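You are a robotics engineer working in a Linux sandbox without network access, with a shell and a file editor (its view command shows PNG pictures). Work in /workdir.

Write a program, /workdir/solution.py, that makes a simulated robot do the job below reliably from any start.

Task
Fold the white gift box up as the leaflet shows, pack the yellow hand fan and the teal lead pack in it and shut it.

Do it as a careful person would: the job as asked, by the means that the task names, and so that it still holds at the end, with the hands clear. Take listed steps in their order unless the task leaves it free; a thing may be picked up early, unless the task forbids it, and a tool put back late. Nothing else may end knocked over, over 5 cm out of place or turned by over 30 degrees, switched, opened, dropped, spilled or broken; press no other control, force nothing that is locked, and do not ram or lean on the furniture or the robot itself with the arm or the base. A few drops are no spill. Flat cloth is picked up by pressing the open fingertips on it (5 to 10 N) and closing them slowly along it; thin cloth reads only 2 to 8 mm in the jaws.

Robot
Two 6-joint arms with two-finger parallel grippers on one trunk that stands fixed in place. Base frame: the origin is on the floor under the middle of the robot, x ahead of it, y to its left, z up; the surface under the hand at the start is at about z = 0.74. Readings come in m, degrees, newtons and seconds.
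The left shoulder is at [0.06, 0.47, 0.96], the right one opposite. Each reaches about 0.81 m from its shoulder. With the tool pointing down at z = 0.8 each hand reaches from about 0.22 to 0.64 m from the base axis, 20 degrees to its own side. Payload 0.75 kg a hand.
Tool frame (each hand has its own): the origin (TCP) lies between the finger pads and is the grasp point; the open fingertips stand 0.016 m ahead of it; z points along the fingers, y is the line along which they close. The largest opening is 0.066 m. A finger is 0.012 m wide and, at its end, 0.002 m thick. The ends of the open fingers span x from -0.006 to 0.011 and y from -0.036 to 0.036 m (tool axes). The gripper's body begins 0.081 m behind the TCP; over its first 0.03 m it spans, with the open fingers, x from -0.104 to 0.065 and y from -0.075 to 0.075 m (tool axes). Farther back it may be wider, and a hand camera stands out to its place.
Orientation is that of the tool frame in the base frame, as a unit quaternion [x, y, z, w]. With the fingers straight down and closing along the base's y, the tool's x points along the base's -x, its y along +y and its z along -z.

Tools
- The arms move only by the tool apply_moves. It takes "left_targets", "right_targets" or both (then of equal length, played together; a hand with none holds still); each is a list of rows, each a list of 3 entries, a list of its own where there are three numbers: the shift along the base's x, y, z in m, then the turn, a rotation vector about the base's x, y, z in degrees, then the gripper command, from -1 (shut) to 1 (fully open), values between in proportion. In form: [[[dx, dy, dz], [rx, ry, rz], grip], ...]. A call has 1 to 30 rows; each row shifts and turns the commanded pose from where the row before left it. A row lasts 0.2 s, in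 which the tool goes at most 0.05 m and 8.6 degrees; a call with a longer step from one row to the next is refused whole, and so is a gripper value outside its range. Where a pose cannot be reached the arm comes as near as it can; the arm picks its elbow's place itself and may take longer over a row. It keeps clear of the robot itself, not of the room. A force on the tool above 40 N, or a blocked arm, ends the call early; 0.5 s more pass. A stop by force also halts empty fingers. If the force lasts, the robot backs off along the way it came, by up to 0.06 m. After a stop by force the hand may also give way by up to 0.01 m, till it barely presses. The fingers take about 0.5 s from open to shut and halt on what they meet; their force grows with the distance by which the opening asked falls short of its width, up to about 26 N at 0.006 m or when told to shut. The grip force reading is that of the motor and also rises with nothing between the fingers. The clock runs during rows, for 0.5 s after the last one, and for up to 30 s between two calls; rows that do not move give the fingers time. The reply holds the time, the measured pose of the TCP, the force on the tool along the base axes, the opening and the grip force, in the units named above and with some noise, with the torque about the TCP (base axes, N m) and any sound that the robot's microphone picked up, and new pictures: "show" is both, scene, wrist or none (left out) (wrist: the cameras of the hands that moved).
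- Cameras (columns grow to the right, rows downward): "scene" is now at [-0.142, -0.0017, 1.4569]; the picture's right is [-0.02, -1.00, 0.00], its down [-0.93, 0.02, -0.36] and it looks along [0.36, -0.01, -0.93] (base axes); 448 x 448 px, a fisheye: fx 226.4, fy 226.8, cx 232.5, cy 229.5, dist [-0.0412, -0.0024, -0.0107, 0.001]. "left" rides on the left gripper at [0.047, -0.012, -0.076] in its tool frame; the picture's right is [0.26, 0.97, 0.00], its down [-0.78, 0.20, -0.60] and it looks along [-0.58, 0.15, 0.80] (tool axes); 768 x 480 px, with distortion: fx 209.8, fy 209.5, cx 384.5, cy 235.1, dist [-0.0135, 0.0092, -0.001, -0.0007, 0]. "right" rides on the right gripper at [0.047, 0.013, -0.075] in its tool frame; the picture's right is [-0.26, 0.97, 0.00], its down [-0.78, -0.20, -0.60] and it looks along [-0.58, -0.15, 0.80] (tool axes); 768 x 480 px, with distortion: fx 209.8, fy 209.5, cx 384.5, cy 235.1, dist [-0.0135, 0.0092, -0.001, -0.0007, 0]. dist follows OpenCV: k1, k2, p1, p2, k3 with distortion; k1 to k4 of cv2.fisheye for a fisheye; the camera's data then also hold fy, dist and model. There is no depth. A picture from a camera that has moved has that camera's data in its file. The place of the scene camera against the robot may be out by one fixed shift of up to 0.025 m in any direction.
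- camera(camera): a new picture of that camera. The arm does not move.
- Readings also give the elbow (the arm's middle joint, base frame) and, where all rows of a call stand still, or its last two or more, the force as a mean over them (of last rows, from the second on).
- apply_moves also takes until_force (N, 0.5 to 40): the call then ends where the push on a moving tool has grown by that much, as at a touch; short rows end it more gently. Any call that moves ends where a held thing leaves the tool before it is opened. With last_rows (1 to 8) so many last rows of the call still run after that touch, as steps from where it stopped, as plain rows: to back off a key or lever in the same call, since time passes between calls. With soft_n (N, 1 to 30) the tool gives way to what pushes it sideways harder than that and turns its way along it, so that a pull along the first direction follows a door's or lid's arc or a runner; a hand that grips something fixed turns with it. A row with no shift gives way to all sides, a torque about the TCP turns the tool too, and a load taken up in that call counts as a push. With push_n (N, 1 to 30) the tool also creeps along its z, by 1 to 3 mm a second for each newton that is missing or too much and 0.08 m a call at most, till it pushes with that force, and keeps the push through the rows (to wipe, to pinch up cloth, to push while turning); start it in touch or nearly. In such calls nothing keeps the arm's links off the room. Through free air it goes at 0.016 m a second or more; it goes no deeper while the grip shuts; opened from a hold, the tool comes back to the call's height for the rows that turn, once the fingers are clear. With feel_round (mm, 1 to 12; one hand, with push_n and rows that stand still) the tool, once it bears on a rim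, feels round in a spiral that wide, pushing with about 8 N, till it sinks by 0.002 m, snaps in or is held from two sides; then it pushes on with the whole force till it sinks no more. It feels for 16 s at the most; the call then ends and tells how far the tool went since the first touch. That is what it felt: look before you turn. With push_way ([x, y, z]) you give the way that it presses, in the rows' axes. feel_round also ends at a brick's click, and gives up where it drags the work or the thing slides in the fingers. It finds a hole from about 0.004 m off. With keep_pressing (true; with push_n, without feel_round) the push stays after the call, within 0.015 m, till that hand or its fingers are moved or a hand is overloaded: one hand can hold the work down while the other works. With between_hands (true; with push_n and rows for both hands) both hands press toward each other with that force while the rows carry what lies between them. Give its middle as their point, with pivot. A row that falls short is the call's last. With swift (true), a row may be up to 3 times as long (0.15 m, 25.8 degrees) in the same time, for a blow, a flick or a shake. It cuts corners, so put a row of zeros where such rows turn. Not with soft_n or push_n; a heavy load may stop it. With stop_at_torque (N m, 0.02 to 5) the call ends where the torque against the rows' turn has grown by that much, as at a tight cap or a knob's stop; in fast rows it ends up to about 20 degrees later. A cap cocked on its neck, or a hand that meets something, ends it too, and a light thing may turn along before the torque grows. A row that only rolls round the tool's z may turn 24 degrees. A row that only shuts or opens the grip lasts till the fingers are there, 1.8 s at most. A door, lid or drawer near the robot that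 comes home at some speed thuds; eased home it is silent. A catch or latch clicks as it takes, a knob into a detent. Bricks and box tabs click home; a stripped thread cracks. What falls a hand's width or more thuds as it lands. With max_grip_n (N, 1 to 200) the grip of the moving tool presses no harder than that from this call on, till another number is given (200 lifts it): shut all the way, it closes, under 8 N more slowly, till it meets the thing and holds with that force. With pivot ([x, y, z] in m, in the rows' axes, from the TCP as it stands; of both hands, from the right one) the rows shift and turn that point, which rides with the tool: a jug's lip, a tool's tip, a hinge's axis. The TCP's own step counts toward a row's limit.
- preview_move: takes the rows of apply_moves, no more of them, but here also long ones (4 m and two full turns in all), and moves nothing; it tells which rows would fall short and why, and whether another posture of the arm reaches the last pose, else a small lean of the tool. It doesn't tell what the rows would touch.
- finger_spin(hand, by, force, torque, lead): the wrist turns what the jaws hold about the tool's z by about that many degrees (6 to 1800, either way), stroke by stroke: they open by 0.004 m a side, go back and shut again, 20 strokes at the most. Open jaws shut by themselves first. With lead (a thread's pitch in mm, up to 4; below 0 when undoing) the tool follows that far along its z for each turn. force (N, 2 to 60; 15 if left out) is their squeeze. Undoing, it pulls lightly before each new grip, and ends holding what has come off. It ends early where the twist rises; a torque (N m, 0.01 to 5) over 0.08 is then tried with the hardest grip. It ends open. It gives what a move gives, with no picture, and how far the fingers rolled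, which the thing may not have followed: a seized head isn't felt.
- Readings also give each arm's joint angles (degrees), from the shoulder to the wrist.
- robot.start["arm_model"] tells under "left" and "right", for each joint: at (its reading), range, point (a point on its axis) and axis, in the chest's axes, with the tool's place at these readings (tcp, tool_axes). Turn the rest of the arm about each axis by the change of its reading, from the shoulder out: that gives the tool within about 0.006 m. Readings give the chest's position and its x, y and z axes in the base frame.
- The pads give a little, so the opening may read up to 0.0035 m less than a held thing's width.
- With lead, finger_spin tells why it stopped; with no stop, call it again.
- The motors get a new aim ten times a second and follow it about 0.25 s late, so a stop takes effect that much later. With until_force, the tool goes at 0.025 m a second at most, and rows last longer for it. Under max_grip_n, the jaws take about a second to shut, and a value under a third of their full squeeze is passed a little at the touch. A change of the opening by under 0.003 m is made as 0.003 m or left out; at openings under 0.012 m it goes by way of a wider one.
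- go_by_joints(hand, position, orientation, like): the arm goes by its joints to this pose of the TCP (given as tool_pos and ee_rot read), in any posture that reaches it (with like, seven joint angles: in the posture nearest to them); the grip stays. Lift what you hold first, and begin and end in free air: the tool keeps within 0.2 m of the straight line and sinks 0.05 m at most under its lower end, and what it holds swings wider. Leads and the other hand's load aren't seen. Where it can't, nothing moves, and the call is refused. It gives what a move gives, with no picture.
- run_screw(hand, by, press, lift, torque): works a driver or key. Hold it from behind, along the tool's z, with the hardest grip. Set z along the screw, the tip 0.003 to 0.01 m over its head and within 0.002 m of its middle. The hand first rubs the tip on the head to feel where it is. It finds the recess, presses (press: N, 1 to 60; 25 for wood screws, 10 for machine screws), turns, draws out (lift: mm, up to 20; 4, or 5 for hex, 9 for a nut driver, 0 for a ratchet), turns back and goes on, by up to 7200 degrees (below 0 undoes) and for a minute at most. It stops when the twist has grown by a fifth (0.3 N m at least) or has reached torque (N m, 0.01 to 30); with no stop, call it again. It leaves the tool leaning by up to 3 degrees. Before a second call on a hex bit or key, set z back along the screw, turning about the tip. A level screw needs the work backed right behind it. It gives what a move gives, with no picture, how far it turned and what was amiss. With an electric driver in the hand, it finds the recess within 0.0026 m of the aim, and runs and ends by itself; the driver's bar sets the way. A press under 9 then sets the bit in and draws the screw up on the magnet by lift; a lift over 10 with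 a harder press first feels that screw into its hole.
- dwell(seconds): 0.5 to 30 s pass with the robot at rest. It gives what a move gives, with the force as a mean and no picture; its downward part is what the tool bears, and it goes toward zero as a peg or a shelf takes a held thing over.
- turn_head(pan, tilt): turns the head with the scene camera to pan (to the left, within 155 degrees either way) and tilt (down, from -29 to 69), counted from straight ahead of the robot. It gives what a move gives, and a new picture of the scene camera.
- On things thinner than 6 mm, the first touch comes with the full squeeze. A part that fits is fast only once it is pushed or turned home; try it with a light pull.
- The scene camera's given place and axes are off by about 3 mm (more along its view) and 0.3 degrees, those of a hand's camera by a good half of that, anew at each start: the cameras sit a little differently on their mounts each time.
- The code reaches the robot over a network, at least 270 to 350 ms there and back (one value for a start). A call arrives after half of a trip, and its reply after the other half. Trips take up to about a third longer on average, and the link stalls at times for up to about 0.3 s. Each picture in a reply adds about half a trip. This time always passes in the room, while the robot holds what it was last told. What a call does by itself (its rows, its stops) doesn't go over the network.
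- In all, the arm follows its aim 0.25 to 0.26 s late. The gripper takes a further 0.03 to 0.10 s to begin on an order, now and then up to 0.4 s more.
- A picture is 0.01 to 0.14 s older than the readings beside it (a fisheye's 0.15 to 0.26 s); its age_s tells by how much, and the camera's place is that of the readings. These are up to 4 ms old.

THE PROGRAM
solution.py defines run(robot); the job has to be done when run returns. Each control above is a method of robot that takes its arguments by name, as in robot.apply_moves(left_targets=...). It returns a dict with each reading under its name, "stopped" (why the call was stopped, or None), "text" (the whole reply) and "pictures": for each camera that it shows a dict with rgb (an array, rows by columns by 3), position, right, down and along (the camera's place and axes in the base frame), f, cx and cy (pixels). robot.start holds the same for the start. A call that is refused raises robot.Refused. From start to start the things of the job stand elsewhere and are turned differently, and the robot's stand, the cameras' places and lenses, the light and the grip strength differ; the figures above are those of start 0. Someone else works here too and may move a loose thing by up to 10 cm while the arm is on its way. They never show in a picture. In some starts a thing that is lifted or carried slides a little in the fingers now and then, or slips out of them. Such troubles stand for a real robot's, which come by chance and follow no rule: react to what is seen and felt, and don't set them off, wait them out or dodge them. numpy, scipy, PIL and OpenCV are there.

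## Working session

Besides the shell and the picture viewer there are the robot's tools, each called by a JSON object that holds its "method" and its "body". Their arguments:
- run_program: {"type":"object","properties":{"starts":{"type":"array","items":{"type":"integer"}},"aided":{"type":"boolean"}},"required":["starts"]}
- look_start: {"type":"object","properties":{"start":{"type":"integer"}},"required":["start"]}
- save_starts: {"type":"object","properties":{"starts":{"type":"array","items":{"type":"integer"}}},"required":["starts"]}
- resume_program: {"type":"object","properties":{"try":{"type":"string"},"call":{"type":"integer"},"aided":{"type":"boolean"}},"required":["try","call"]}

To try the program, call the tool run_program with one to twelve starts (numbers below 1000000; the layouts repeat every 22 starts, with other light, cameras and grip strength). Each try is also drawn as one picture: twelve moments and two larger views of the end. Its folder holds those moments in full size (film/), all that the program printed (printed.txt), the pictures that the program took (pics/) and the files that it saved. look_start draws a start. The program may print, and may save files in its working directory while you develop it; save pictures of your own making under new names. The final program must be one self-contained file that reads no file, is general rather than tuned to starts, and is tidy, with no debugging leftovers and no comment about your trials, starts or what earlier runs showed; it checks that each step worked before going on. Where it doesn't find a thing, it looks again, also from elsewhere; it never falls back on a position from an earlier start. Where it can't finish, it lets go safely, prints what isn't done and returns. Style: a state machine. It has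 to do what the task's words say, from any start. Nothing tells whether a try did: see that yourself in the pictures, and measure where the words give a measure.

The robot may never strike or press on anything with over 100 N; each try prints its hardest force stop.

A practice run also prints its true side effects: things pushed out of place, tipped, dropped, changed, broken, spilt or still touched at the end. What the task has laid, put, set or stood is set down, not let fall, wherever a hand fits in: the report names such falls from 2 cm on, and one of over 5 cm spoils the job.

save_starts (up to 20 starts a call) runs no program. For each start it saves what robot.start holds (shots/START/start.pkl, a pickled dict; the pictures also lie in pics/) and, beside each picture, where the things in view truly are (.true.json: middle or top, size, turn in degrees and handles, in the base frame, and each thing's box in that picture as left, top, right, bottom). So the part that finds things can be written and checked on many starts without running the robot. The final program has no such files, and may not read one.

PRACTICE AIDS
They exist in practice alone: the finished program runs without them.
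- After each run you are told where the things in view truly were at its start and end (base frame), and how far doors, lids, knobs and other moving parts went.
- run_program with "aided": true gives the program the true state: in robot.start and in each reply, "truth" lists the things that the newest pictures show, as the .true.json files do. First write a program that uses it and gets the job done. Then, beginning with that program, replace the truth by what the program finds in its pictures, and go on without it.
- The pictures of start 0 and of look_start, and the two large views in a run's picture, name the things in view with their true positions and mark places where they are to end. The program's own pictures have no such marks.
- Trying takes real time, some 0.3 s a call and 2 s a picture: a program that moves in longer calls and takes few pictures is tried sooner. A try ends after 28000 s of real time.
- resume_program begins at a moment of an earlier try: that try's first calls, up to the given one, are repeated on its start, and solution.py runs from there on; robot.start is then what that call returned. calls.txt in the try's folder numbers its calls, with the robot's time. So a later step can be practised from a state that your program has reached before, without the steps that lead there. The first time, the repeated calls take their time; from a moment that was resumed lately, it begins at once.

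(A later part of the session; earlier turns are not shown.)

```bash
cd /workdir && ls && wc -l dev/p*.py && cat mk mr && cat dev/p8_lid.py
```

```text
__pycache__
all_left.png
all_scene.png
dev
dev_bak_065
dev_bak_072
dev_bak_075
geo.py
mk
mr
pics
runs
shots
solution.py
start0
tab.py
v.png
  125 dev/p1_arm.py
  122 dev/p2_box.py
  284 dev/p3_see.py
  108 dev/p3t_things.py
  179 dev/p4_move.py
  167 dev/p5_hands.py
  294 dev/p6_job.py
  176 dev/p7_pack.py
  142 dev/p8_lid.py
   88 dev/p9_run.py
 1685 total
#!/bin/bash
cd /workdir/dev; cat "$@" > ../solution.py; python3 -m py_compile ../solution.py
#!/bin/bash
# mr BODY [RUN CALL] : build with the debug harness, optionally from a saved moment
cd /workdir/dev; ST=""
if [ -n "$2" ]; then python3 state.py $2 $3; ST=st.py; fi
../mk p[1-9]*_*.py $ST dbg.py $1.py

# ---------------------------------------------------------------- shutting
# The left hand works the lid while the right one holds the box. Lid angles here are counted from the table behind
# the box: 90 is upright and 180 shut. The lid has no catch: the spring of the flap against the front wall holds it.

LID_HINGE, LID = np.array([HALF_W, 0, HEIGHT + CARD / 2]), 104.5
STAND = np.array([374.0, 0, 0])


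class Shutting(Packing):

    def lid_frames(self, lid, flap=0, box=None):
        return (box or self.box).but({'lid': lid - 90, 'flap': flap}).frames()

    def wing_jaws(self, hand, lid, y, gap, under=0, box=None):
        """The jaws astride the lid and a wing from the side, with one finger that far under the lid."""
        return self.at(hand, [188, y, -CARD / 2 - under], -Y, UP, gap, -1, frame=self.lid_frames(lid, box=box)['lid'])

    def flap_grip(self, lid, flap, gap=0, out=0):
        return self.at('left', [271, 95 + out, 0], -Y, UP, gap, frame=self.lid_frames(lid, flap)['flap'])

    def astride(self, point, tool, finger, force):
        """Open jaws over the edge between lid and flap, with the front (1) or the rear (-1) fingertip at the point."""
        along = arc(0, X, tool, 1) * cos(27) - Y * sin(27)
        return self.at('left', point - 22 * Y + 2.8 * UP, along, arc(0, X, tool - 90, 1), OPEN, finger, force)

    def on_flap(self, lid, flap, reach, push=0):
        inward = arc(0, X, lid + flap + 90, 1)
        return self.astride(arc(arc(LID_HINGE, X, lid, LID), X, lid + flap, reach) - inward * CARD / 2, 270, 1, inward * push)

    def on_lid(self, lid, tool, reach, push=0):
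        inward = arc(0, X, lid + 90, 1)
        return self.astride(arc(LID_HINGE, X, lid, reach) - inward * CARD / 2, tool, -1, inward * push)

    def roof_angles(self):
        """The lid's angle and the flap's fold, from the two fingertips that squeeze them."""
        def touching(hinge, tip):
            x, _, z = tip - hinge
            return atan2(z, x) % 360 + atan2(2.7, np.hypot(x, z))

        pose = self.pose('left')
        front, rear = sorted((self.box.local(pose.tip + s * pose.axes[:, 1] * pose.gap / 2) for s in (1, -1)), key=lambda tip: tip[0])
        lid = touching(LID_HINGE, rear)
        return lid, touching(arc(LID_HINGE, X, lid, LID), front) - lid

    def fold_wings(self):
        """Squeezes both wings onto the lid, sets the box square by them, and raises the lid."""
        def clamp(hand, lid, box=None):
            return self.wing_jaws(hand, lid, 84, 10, box=box)

        lid = self.box.folds['lid'] + 90
        self.plan = self.box.but({'lid': -36}, STAND)
        self.travel({hand: self.wing_jaws(hand, lid, 160, 58, 14) for hand in HANDS})
        self.move({hand: [self.wing_jaws(hand, lid, 104, 58, 14), self.wing_jaws(hand, lid + 10, 84, 44), clamp(hand, max(lid, 22))]
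                   for hand in HANDS}, step=10, rest=3)
        self.move({hand: [clamp(hand, 22, box) for box in self.box.on_the_way(STAND, 4)] for hand in HANDS}, step=6, turn=2, rest=1)
        self.move({hand: [clamp(hand, angle, self.plan) for angle in (33, 44, 55)] for hand in HANDS}, step=8, rest=1)
        self.box = self.plan
        self.unclamp_wing('left')
        self.box.folds.update({'left wing': 90, 'right wing': 160})
        self.look(['scene', 'left'], place_doubt=(6, 6, 3), folds={'lid': 5})
        self.box.folds['right wing'] = 90
        if abs(self.box.folds['lid'] + 36) > 15:
            raise Trouble('the lid has not come up')

    def unclamp_wing(self, hand):
        self.move({hand: [self.wing_jaws(hand, 55, *at) for at in ((84, 44, 3), (112, 50, 6), (160, 50, 6))]}, step=8, sliding=True)

    def hold_rim(self):
        """Presses the right side wall down by its front end, out of the wing's way."""
        rim = self.at('right', [-45, 108, HEIGHT + 7.5], lean(67), -X)
        self.move({'right': [self.at('right', [-30, 140, 170], lean(30), -X), rim.but(self.mirror('right') @ [0, 15, 25]), rim.but(10 * UP)]}, rest=1)
        self.settle('right')
        self.move({'right': [rim, rim.but(force=-11 * UP)]}, step=4, rest=1)

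    def swing_lid(self):
        """Takes the lid over by the flap, and swings it over the box while creasing the flap."""
        grip = partial(self.flap_grip, 55, self.box.folds['flap'])
        self.move({'left': grip(60, 60)}, rest=1)
        self.settle('left')
        self.move({'left': [grip(60), grip()]}, step=12, rest=3)
        self.check_pinch('left', 'flap')
        self.plan = self.box.but({'lid': 10, 'flap': 47})
        self.unclamp_wing('right')
        self.hold_rim()
        for angles in ((75, 20), (95, 50), (108, 75), (116, 98), (108, 75), (102, 58)):
            self.move({'left': self.flap_grip(*angles)}, step=10, rest=1)
            self.check_pinch('left', 'flap')
        self.move({'left': [self.flap_grip(100, 54, 50, out) for out in (0, 45)]}, step=15, rest=1)
        self.box = self.plan

    def tuck_flap(self):
        """Squeezes flap and lid together till the flap clears the front wall, and lowers the flap into the box."""
        self.look(CAMERAS, place_doubt=(5, 5, 2), folds={'lid': 5, 'flap': 5})
        rest = np.array([self.box.folds['lid'] + 90, self.box.folds['flap']])
        self.plan = self.box.but({'lid': 90, 'flap': 90})
        first = self.on_flap(*rest, 48)
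        self.move({'left': [self.goal['left'].but(60 * UP), first.but(32 * UP), first.but(18 * UP)]}, rest=1)
        self.settle('left')
        self.move({'left': first}, step=6)
        for *angles, reach, push in ((101, 50, 49, 0.3), (110, 58, 50, 0.6), (117, 70, 52, 1.1), (119, 85, 53, 1.7), (120, 100, 54, 2.1)):
            self.move({'left': self.on_flap(*np.maximum(angles, rest), reach, push)}, step=6, rest=1, sliding=True)
        self.move({'left': self.goal['left'].but(gap=42)}, rest=6, sliding=True, max_grip_n=6)
        lid, flap = self.roof_angles()
        if flap < 105:
            raise Trouble('the flap is not folded far enough to clear the front wall')
        roof = self.pose('left').but(gap=42, force=self.box.axes @ [0.3, 0, -1.2])
        for angle in np.linspace(lid, 147, 4)[1:]:
            self.move({'left': roof.turned(self.box.point(*LID_HINGE), self.box.axes @ Y * (lid - angle))}, step=6, rest=1, sliding=True)
        if self.roof_angles()[0] < 132:
            raise Trouble('the lid is stuck')
        self.move({'left': [self.on_lid(153, 288, 62, 1.5), self.on_lid(158, 280, 75, 1.5)]}, step=6, rest=1, sliding=True, max_grip_n=200)
        rim = self.goal['right'].but(force=(0, 0, 0))
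        self.move({'right': [rim, rim.but(self.mirror('right') @ [0, 40, 30])]}, step=15)

    def press_lid(self):
        """Presses the lid shut, and sees from above it that it stays so."""
        self.plan = self.box.but({'lid': 90, 'flap': 90})
        for stage in ((165, 275, 80, 1.5), (175, 272, 80, 2), (180, 270, 80, 4), (180, 270, 80, 10)):
            self.move({'left': self.on_lid(*stage)}, step=6, rest=1, sliding=True)
            if self.pose('left').tip[2] - self.goal['left'].tip[2] > 15:
                raise Trouble('the lid does not go down')
        self.call('dwell', seconds=3)
        self.move({'left': self.goal['left'].but(60 * UP, force=(0, 0, 0))}, step=10, rest=2)
        self.confirm('lid')
        x, y, _ = self.box.place
        self.travel({hand: lookout(hand, x + 40, y + 170 * s, 135, 85) for hand, s in SIDE.items()})
        self.look(HANDS, place_doubt=(5, 5, 2), folds={'lid': 8})
        self.go_aside(*HANDS)
        if self.box.folds['lid'] < 85:
            raise Trouble('the lid has sprung open')

    def return_to_lid(self):
        """Picks the state to go on from by how the lid stands, and puts the hands where that state needs them."""
        if self.box.folds['lid'] > 55:
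            self.travel({'left': self.on_lid(145, 275, 80)})
            return 'press the lid shut'
        if self.box.folds['lid'] > -5 and self.box.folds['flap'] > 30:
            self.hold_rim()
            return 'tuck the flap in'
        return 'fold the wings in'
```

```bash
cd /workdir && cat dev/p2_box.py dev/p5_hands.py dev/p9_run.py
```

```text
# ---------------------------------------------------------------- the box
# Box frame: origin under the middle of the floor, x toward the lid, y to the left.

CARD = 1.5
HALF_W, HALF_L, HEIGHT = 53.5, 118.2, 75.0


def _panels():
    """name -> (parent, point on the hinge, way the flat panel runs from the hinge, outline)."""
    def both(half):
        return half + [(x, -y) for x, y in half[::-1]]

    ear = [(126.5, 116), (124.5, 139), (112.5, 164), (58, 164), (55.3, 160), (55.3, 116)]
    wing = [(229, 110), (204, 175.5), (175, 175.5), (158, 165), (146, 152), (136, 137), (131, 123), (129.5, 110)]
    panels = {
        'floor': (None, (0, 0), (0, 0), both([(-53.5, 118.2), (53.5, 118.2)])),
        'front': ('floor', (-53.5, 0), (-1, 0), both([(-128.5, 116), (-53.5, 116)])),
        'back': ('floor', (53.5, 0), (1, 0), both([(53.5, 116), (128.5, 116)])),
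        'lid': ('back', (128.5, 0), (1, 0), both([(128.5, 110), (233, 110)])),
        'flap': ('lid', (233, 0), (1, 0), both([(233, 106.5), (281, 106.5), (296, 100), (302.5, 85)])),
    }
    for hand, s in SIDE.items():
        for name, parent, y, outline in (
                ('front ear', 'front', 116, [(-x, y) for x, y in ear]),
                ('back ear', 'back', 116, ear),
                ('wing', 'lid', 110, wing),
                ('outer', 'floor', 118.2, [(-54, 118.2), (-54, 193.3), (54, 193.3), (54, 118.2)]),
                ('top', hand + ' outer', 193.3, [(-51.5, 193.3), (-51.5, 198), (51.5, 198), (51.5, 193.3)]),
                ('inner', hand + ' top', 198, [(-51, 198), (-48.5, 271.5), (48.5, 271.5), (51, 198)])):
            panels[hand + ' ' + name] = (parent, (0, s * y), (0, s), [(x, s * y) for x, y in outline])
    return {name: (parent, np.array([*hinge, 0.0]), np.array([*out, 0.0]), np.array(outline, float))
            for name, (parent, hinge, out, outline) in panels.items()}


PANELS = _panels()
NAMES = list(PANELS)
FOLDS = NAMES[1:]


def _edge_samples():
    """Points along the panels' edges: panel number, place, outward direction and whether it is a cut edge."""
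    rows = []
    for i, (parent, hinge, out, outline) in enumerate(PANELS.values()):
        children = [p for p in PANELS.values() if p[0] == NAMES[i]]
        for a, b in zip(outline, np.roll(outline, -1, axis=0)):
            length = np.linalg.norm(b - a)
            normal = unit([b[1] - a[1], a[0] - b[0]])
            normal *= np.sign(normal @ (a - outline.mean(0)))
            if length < 10:
                continue
            for t in np.arange(3, length - 2, 5) / length:
                at = a + t * (b - a)
                crease = any(abs((at - h[:2]) @ o[:2]) < 0.5 and o.any() for _, h, o, _ in children + [PANELS[NAMES[i]]])
                notch = at[0] < -128 and abs(at[1]) < 12
                tab = abs(at[1]) > 271 and 17 < abs(at[0]) < 39
                if not notch and not tab:
                    rows.append((i, *at, *normal, not crease))
    rows = np.array(rows)
    flat = np.zeros((len(rows), 1))
    return rows[:, 0].astype(int), np.c_[rows[:, 1:3], flat], np.c_[rows[:, 3:5], flat], rows[:, 5] > 0


EDGE_PANEL, EDGE_AT, EDGE_OUT, EDGE_CUT = _edge_samples()


def lineage(name):
    return [name] + lineage(PANELS[name][0]) if name else []


CARRIES = np.array([[fold in lineage(name) for fold in FOLDS] for name in NAMES])


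class Box:
    """Where the box lies (x, y, yaw) and how far each crease is folded."""

    def __init__(self, place, folds=None):
        self.place = np.array(place, float)
        self.folds = dict(folds or dict.fromkeys(FOLDS, 0.0))

    def but(self, folds=None, place=None):
        return Box(self.place if place is None else place, {**self.folds, **(folds or {})})

    def on_the_way(self, place, count):
        """The box at so many even stages of a slide to another place."""
        return [self.but(place=stage) for stage in np.linspace(self.place, place, count)]

    @property
    def axes(self):
        return rot_z(self.place[2])

    def point(self, x, y, z):
        return self.axes @ [x, y, z] + [self.place[0], self.place[1], TABLE]

    def local(self, p):
        return (p - self.point(0, 0, 0)) @ self.axes

    def frames(self):
        """name -> (R, t) that takes a point of the flat blank's middle plane to the room."""
        frames = {'floor': (self.axes, self.point(0, 0, CARD / 2))}
        for name in FOLDS:
            parent, hinge, out, _ = PANELS[name]
            R, t = frames[parent]
            turn = (rot_y(-out[0] * self.folds[name]) if out[0] else rot_x(out[1] * self.folds[name]))
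            frames[name] = (R @ turn, t + R @ (hinge - turn @ hinge))
        return frames


def first_hit(frames, origin, through):
    """How far each ray from origin goes till it meets card, as a share of the way to its point `through`."""
    nearest = np.full(len(through), np.inf)
    for name, (R, t) in frames.items():
        start, way = (origin - t) @ R, (through - origin) @ R
        share = -start[2] / np.where(np.abs(way[:, 2]) < 1e-9, 1e-9, way[:, 2])
        at = start[:2] + share[:, None] * way[:, :2]
        outline = PANELS[name][3]
        side = np.roll(outline, -1, axis=0) - outline
        cross = side[:, 0] * (at[:, 1:] - outline[:, 1]) - side[:, 1] * (at[:, :1] - outline[:, 0])
        inside = ((cross >= 0).all(1) | (cross <= 0).all(1)) & (share > 0)
        nearest = np.where(inside, np.minimum(nearest, share), nearest)
    return nearest



# ---------------------------------------------------------------- working at the box
# Places and directions are given in the box's frame for the left hand, and mirrored for the right.

X, Y = np.array([1.0, 0.0, 0.0]), np.array([0.0, 1.0, 0.0])
OPEN = 66.0
CAMERAS = ('scene',) + HANDS


def lean(inward=0, ahead=0):
    """The way the fingers point: down, but turned toward the other hand and toward the lid."""
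    return rot_x(-inward) @ rot_y(-ahead) @ -UP


def arc(hinge, out, angle, radius):
    """The point at that radius on a panel that lay along `out` and has been folded up by angle."""
    return hinge + (out * cos(angle) + UP * sin(angle)) * radius


def lookout(hand, x, y, height, spin=45, inward=0, ahead=0):
    """A pose in the base frame from which a hand's camera looks at the table."""
    s = SIDE[hand]
    return Pose([x, y, TABLE + height], rot_x(-s * inward) @ rot_y(-ahead) @ rot_z(-s * spin) @ tool_axes(-UP, Y), OPEN)


def stretched(hand, pose):
    q = pose.joints(hand)
    return q is None or q[2] < 34 or q[1] > 66


def within_reach(hand, pose, least=0, about=None):
    """The pose with the hand leaning back toward the shoulder as far as the arm needs, if need be about one axis only."""
    axis = unit(np.cross(UP, shoulder(hand) - pose.tip))
    axis = axis if about is None else about * np.sign(about @ axis)
    poses = [pose.but(axes=to_matrix(axis * angle) @ pose.axes) for angle in range(least, 36)]
    return next((near for near in poses if not stretched(hand, near)), poses[-1])


class Hands(Arms):
    """Poses, small moves and looks at the box."""

    def __init__(self, robot):
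        super().__init__(robot)
        self.box = None         # the box as it was last seen or felt
        self.plan = None        # the box as the step in hand is to leave it
        self.latched = set()    # folds that no longer move

    @property
    def headroom(self):
        return 175.0 if self.box and self.box.folds['back'] > 45 else 120.0

    def mirror(self, hand):
        return self.box.axes * [1, SIDE[hand], 1]

    def local(self, hand, point):
        return self.box.local(point) * [1, SIDE[hand], 1]

    def at(self, hand, point, along=-UP, closing=Y, gap=0, finger=0, force=(0, 0, 0), frame=None):
        """A pose with the point between the fingertips, or at the one on the side `finger` (1 or -1) of closing."""
        R, origin = frame or (self.box.axes, self.box.point(0, 0, 0))
        M = R * [1, SIDE[hand], 1]
        axes = tool_axes(M @ along, M @ closing * SIDE[hand])
        return Pose(origin + M @ point - axes[:, 1] * SIDE[hand] * finger * gap / 2, axes, gap, self.mirror(hand) @ force)

    def overhead(self, hand, pose):
        """The pose raised over everything on the table, and drawn in as far as the arm needs."""
        pose = pose.but(tip=[*pose.tip[:2], max(pose.tip[2], TABLE + self.headroom)], force=(0, 0, 0))
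        nearer = (pose.but(unit(shoulder(hand) - pose.tip) * [mm, mm, 0]) for mm in range(0, 300, 8))
        return next((near for near in nearer if not stretched(hand, near)), pose)

    def travel(self, goals):
        """Takes each hand up, across by its joints, and down to its goal."""
        paths = {}
        for hand, goal in goals.items():
            ends = [self.overhead(hand, pose) for pose in (self.goal[hand], goal)]
            a, b = (pose.joints(hand) for pose in ends)
            if a is None or b is None:
                raise Trouble('a pose is out of reach')
            across = [forward(hand, q) for q in np.linspace(a, b, 5)[1:]]
            paths[hand] = [ends[0], *(self.overhead(hand, Pose(p + R @ TIP, R, goal.gap)) for p, R in across), goal]
        self.move(paths, step=45, turn=8.3)
        self.settle(*goals)

    def go_aside(self, *hands):
        """Takes hands out of each other's way, to where their cameras see the box."""
        x, y, _ = self.box.place
        self.travel({hand: self.at(hand, [10, 200, self.headroom + 20], lean(10), Y - 0.15 * X, OPEN,
                                   frame=(np.eye(3), np.array([x, y if y * SIDE[hand] > 0 else 0, TABLE]))) for hand in hands})

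    def hold(self, hand, pose, brace=(0, 0, 0)):
        """Presses the box on the table with the shut fingertips; brace is a side force against the other hand's."""
        self.travel({hand: pose.but(8 * UP)})
        self.move({hand: [pose, pose.but(force=-13 * UP), pose.but(force=self.mirror(hand) @ brace - 13 * UP)]}, step=4)

    def pin(self, hand, pose, brace=(0, 0, 0)):
        """Holds the box down, and has the other hand's camera make sure that it is still where it was."""
        place = self.box.place.copy()
        self.hold(hand, pose, brace)
        self.inspect([OTHER[hand]])
        if np.linalg.norm(self.box.place - place) > 15:
            raise Trouble('the box has moved')

    def let_go(self, hand):
        """Lifts a hand that holds the box down and takes it aside."""
        pose = self.pose(hand).but(gap=self.goal[hand].gap)
        self.move({hand: [pose, pose.but(15 * UP), self.overhead(hand, pose)]})
        self.go_aside(hand)

    def pinches(self, hand):
        return self.gap(hand) > 0.4

    def check_pinch(self, hand, what):
        if not self.pinches(hand):
            raise Trouble(f'the {what} is not in the {hand} jaws')

    def scoop(self, hand, hinge, out, length, tilt=8, depth=24, firm=1.0):
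        """Lifts a flat panel by its edge with the pad of one open finger, and pinches it upright.

        Gives a maker of poses for that finger on the panel's arc. A try that slips leaves the edge a
        little raised, which gives the next one a better purchase."""
        def finger(angle, radius, push=0, down=0, gap=OPEN, tilt=tilt):
            force = -arc(0, out, angle, push * firm) - down * UP
            pose = self.at(hand, arc(centre, out, angle, radius), -arc(0, out, 90 - tilt, 1), out, gap, 1, force)
            return within_reach(hand, pose, about=pose.axes[:, 1])

        for _ in range(5):
            centre = np.array([*hinge, 0.0])
            self.travel({hand: finger(0, length + 3.5).but(8 * UP)})
            self.move({hand: [finger(0, length + 3.5), finger(0, length + 3.5, down=2.5), finger(0, length, 4, 2)]}, step=4, rest=2)
            pose = self.pose(hand)
            touch = self.local(hand, pose.tip + pose.axes[:, 1] * SIDE[hand] * OPEN / 2) - centre
            centre = centre + touch @ UP * UP + np.clip(touch @ out - length, -2, 2) * out
            self.move({hand: [finger(0, length, 3.5, 1)] + [finger(angle, length, 3) for angle in (0, 3, 15, 27, 39, 51, 63)]})
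            self.move({hand: [finger(72, length - 4), finger(80, length - 24), finger(83, length - depth, gap=26)]}, step=10, rest=1)
            self.move({hand: finger(87, length - depth, gap=0, tilt=3)}, step=10, rest=3)
            if self.pinches(hand):
                return finger
            firm = min(firm + 0.05, 1)
        raise Trouble(f'the {hand} hand could not lift a panel off the table')

    def fit(self, views, box, place_doubt=(20, 20, 8), folds=None):
        """Fits a box's place and these folds, or else all that stand loose, to the edges in the pictures."""
        folds = folds or {name: 9 for name, angle in box.folds.items() if abs(angle) > 5 and name not in self.latched}
        return self.sight.fit(views, box, (25, 15, 8, 4, 3), place_doubt, folds)

    def look(self, cameras, **doubts):
        """Brings the box up to date where it can have changed only a little."""
        self.fit([self.view(camera) for camera in cameras], self.box, **doubts)

    def inspect(self, cameras, folds=(), trust=250):
        """Finds the box anew. It is taken to be as planned, unless a wide search over its place and these folds beats that by trust."""
        views = [self.view(camera) for camera in cameras]
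        outlines = Outlines(views)
        rivals = [self.plan.but()] + [outlines.search(box, folds) for box in dict.fromkeys((self.plan, self.box))]
        merits = [self.fit(views, box) + outlines.score(box) for box in rivals]
        merits[0] += trust
        self.box = self.plan = rivals[int(np.argmax(merits))]

    def confirm(self, *folds):
        """Looks at the box from both sides, and makes sure that these folds have come out as planned."""
        plan = self.plan
        self.go_aside(*HANDS)
        self.inspect(HANDS, folds)
        for name in folds:
            if abs(self.box.folds[name] - plan.folds[name]) > 22:
                raise Trouble(f'the {name} fold stands at {self.box.folds[name]:.0f} degrees, not {plan.folds[name]:.0f}')


# ---------------------------------------------------------------- the state machine

class Job(Shutting):

    def back_off(self):
        """Puts back what is carried, lets go of the box, and draws both hands back along their fingers."""
        self.recover(HANDS)
        grip, self.load = self.load, None
        if grip and self.holds(grip):
            self.travel({grip.hand: grip.pose(grip.place, 0, LOW)})
            self.put_down(grip, grip.place)
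        paths = {}
        for hand in HANDS:
            pose = self.pose(hand).but(gap=min(self.gap(hand) + 16, OPEN))
            paths[hand] = [pose, pose.but(-60 * pose.axes[:, 2] * (pose.tip[2] < TABLE + 250))]
        self.move({hand: path[0] for hand, path in paths.items()}, rest=2, sliding=True, max_grip_n=200)
        self.move(paths, step=15, sliding=True)
        if self.box:
            self.go_aside(*HANDS)

    def regroup(self):
        """After trouble: backs off, finds out how the box stands now, and fetches it back if it has strayed."""
        self.back_off()
        if self.box:
            changing = [name for name in FOLDS if abs(self.plan.folds[name] - self.box.folds[name]) > 15]
            self.inspect(CAMERAS, changing, trust=0)
            strayed = (np.abs(self.box.place - WORK) > [30, 35, 10]).any()
            if strayed and self.box.folds['back'] > 62 and self.box.folds['lid'] < -60:
                self.take_wing(self.far)
                self.carry(self.far, WORK)
                self.confirm()


def step(action, *arguments):
    return lambda job: action(job, *arguments)


# state: (action, next state, state after trouble). An action raises Trouble where a check fails, and may name the next state.
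STATES = {
    'find the box': (Job.survey, 'clear the table', None),
    'clear the table': (Job.clear_table, 'centre the flat box', None),
    'centre the flat box': (Job.centre_blank, 'fold the back wall', None),
    'fold the back wall': (Job.fold_back_wall, 'fold the front wall', None),
    'fold the front wall': (Job.fold_front_wall, 'turn in the back ears', None),
    'turn in the back ears': (step(Job.turn_in_ears, 'back'), 'turn in the front ears', None),
    'turn in the front ears': (step(Job.turn_in_ears, 'front'), 'squeeze the front ears', None),
    'squeeze the front ears': (Job.squeeze_front_ears, 'fold the left side', None),
    'fold the left side': (step(Job.fold_side, 'left'), 'fold the right side', None),
    'fold the right side': (step(Job.fold_side, 'right'), 'pack the lead pack', None),
    'pack the lead pack': (step(Job.pack, LEAD_PACK), 'pack the hand fan', None),
    'pack the hand fan': (step(Job.pack, HAND_FAN), 'fold the wings in', None),
    'fold the wings in': (Job.fold_wings, 'swing the lid over', 'return to the lid'),
    'swing the lid over': (Job.swing_lid, 'tuck the flap in', 'return to the lid'),
    'tuck the flap in': (Job.tuck_flap, 'press the lid shut', 'return to the lid'),
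    'press the lid shut': (Job.press_lid, None, 'return to the lid'),
    'return to the lid': (Job.return_to_lid, 'fold the wings in', None),
}
TRIES = 4


def still_to_do(state):
    return [state] + still_to_do(STATES[state][1]) if state else []


def run(robot):
    job, state, troubles, upset = Job(robot), 'find the box', Counter(), False
    while state and troubles[state] < TRIES:
        action, following, fallback = STATES[state]
        try:
            if upset:
                job.regroup()
            upset = False
            state = action(job) or following
        except Trouble as trouble:
            print(f'Trouble in "{state}": {trouble}.')
            troubles[state] += 1
            upset = True
            if troubles[state] < TRIES:
                state = fallback or state
    if state is None:
        print('Done: the box is folded, packed and shut.')
        return
    try:
        job.back_off()
    except Trouble as trouble:
        print(f'The hands could not be taken clear: {trouble}.')
    print('Not done: ' + ', '.join(still_to_do(state)) + '.')
```

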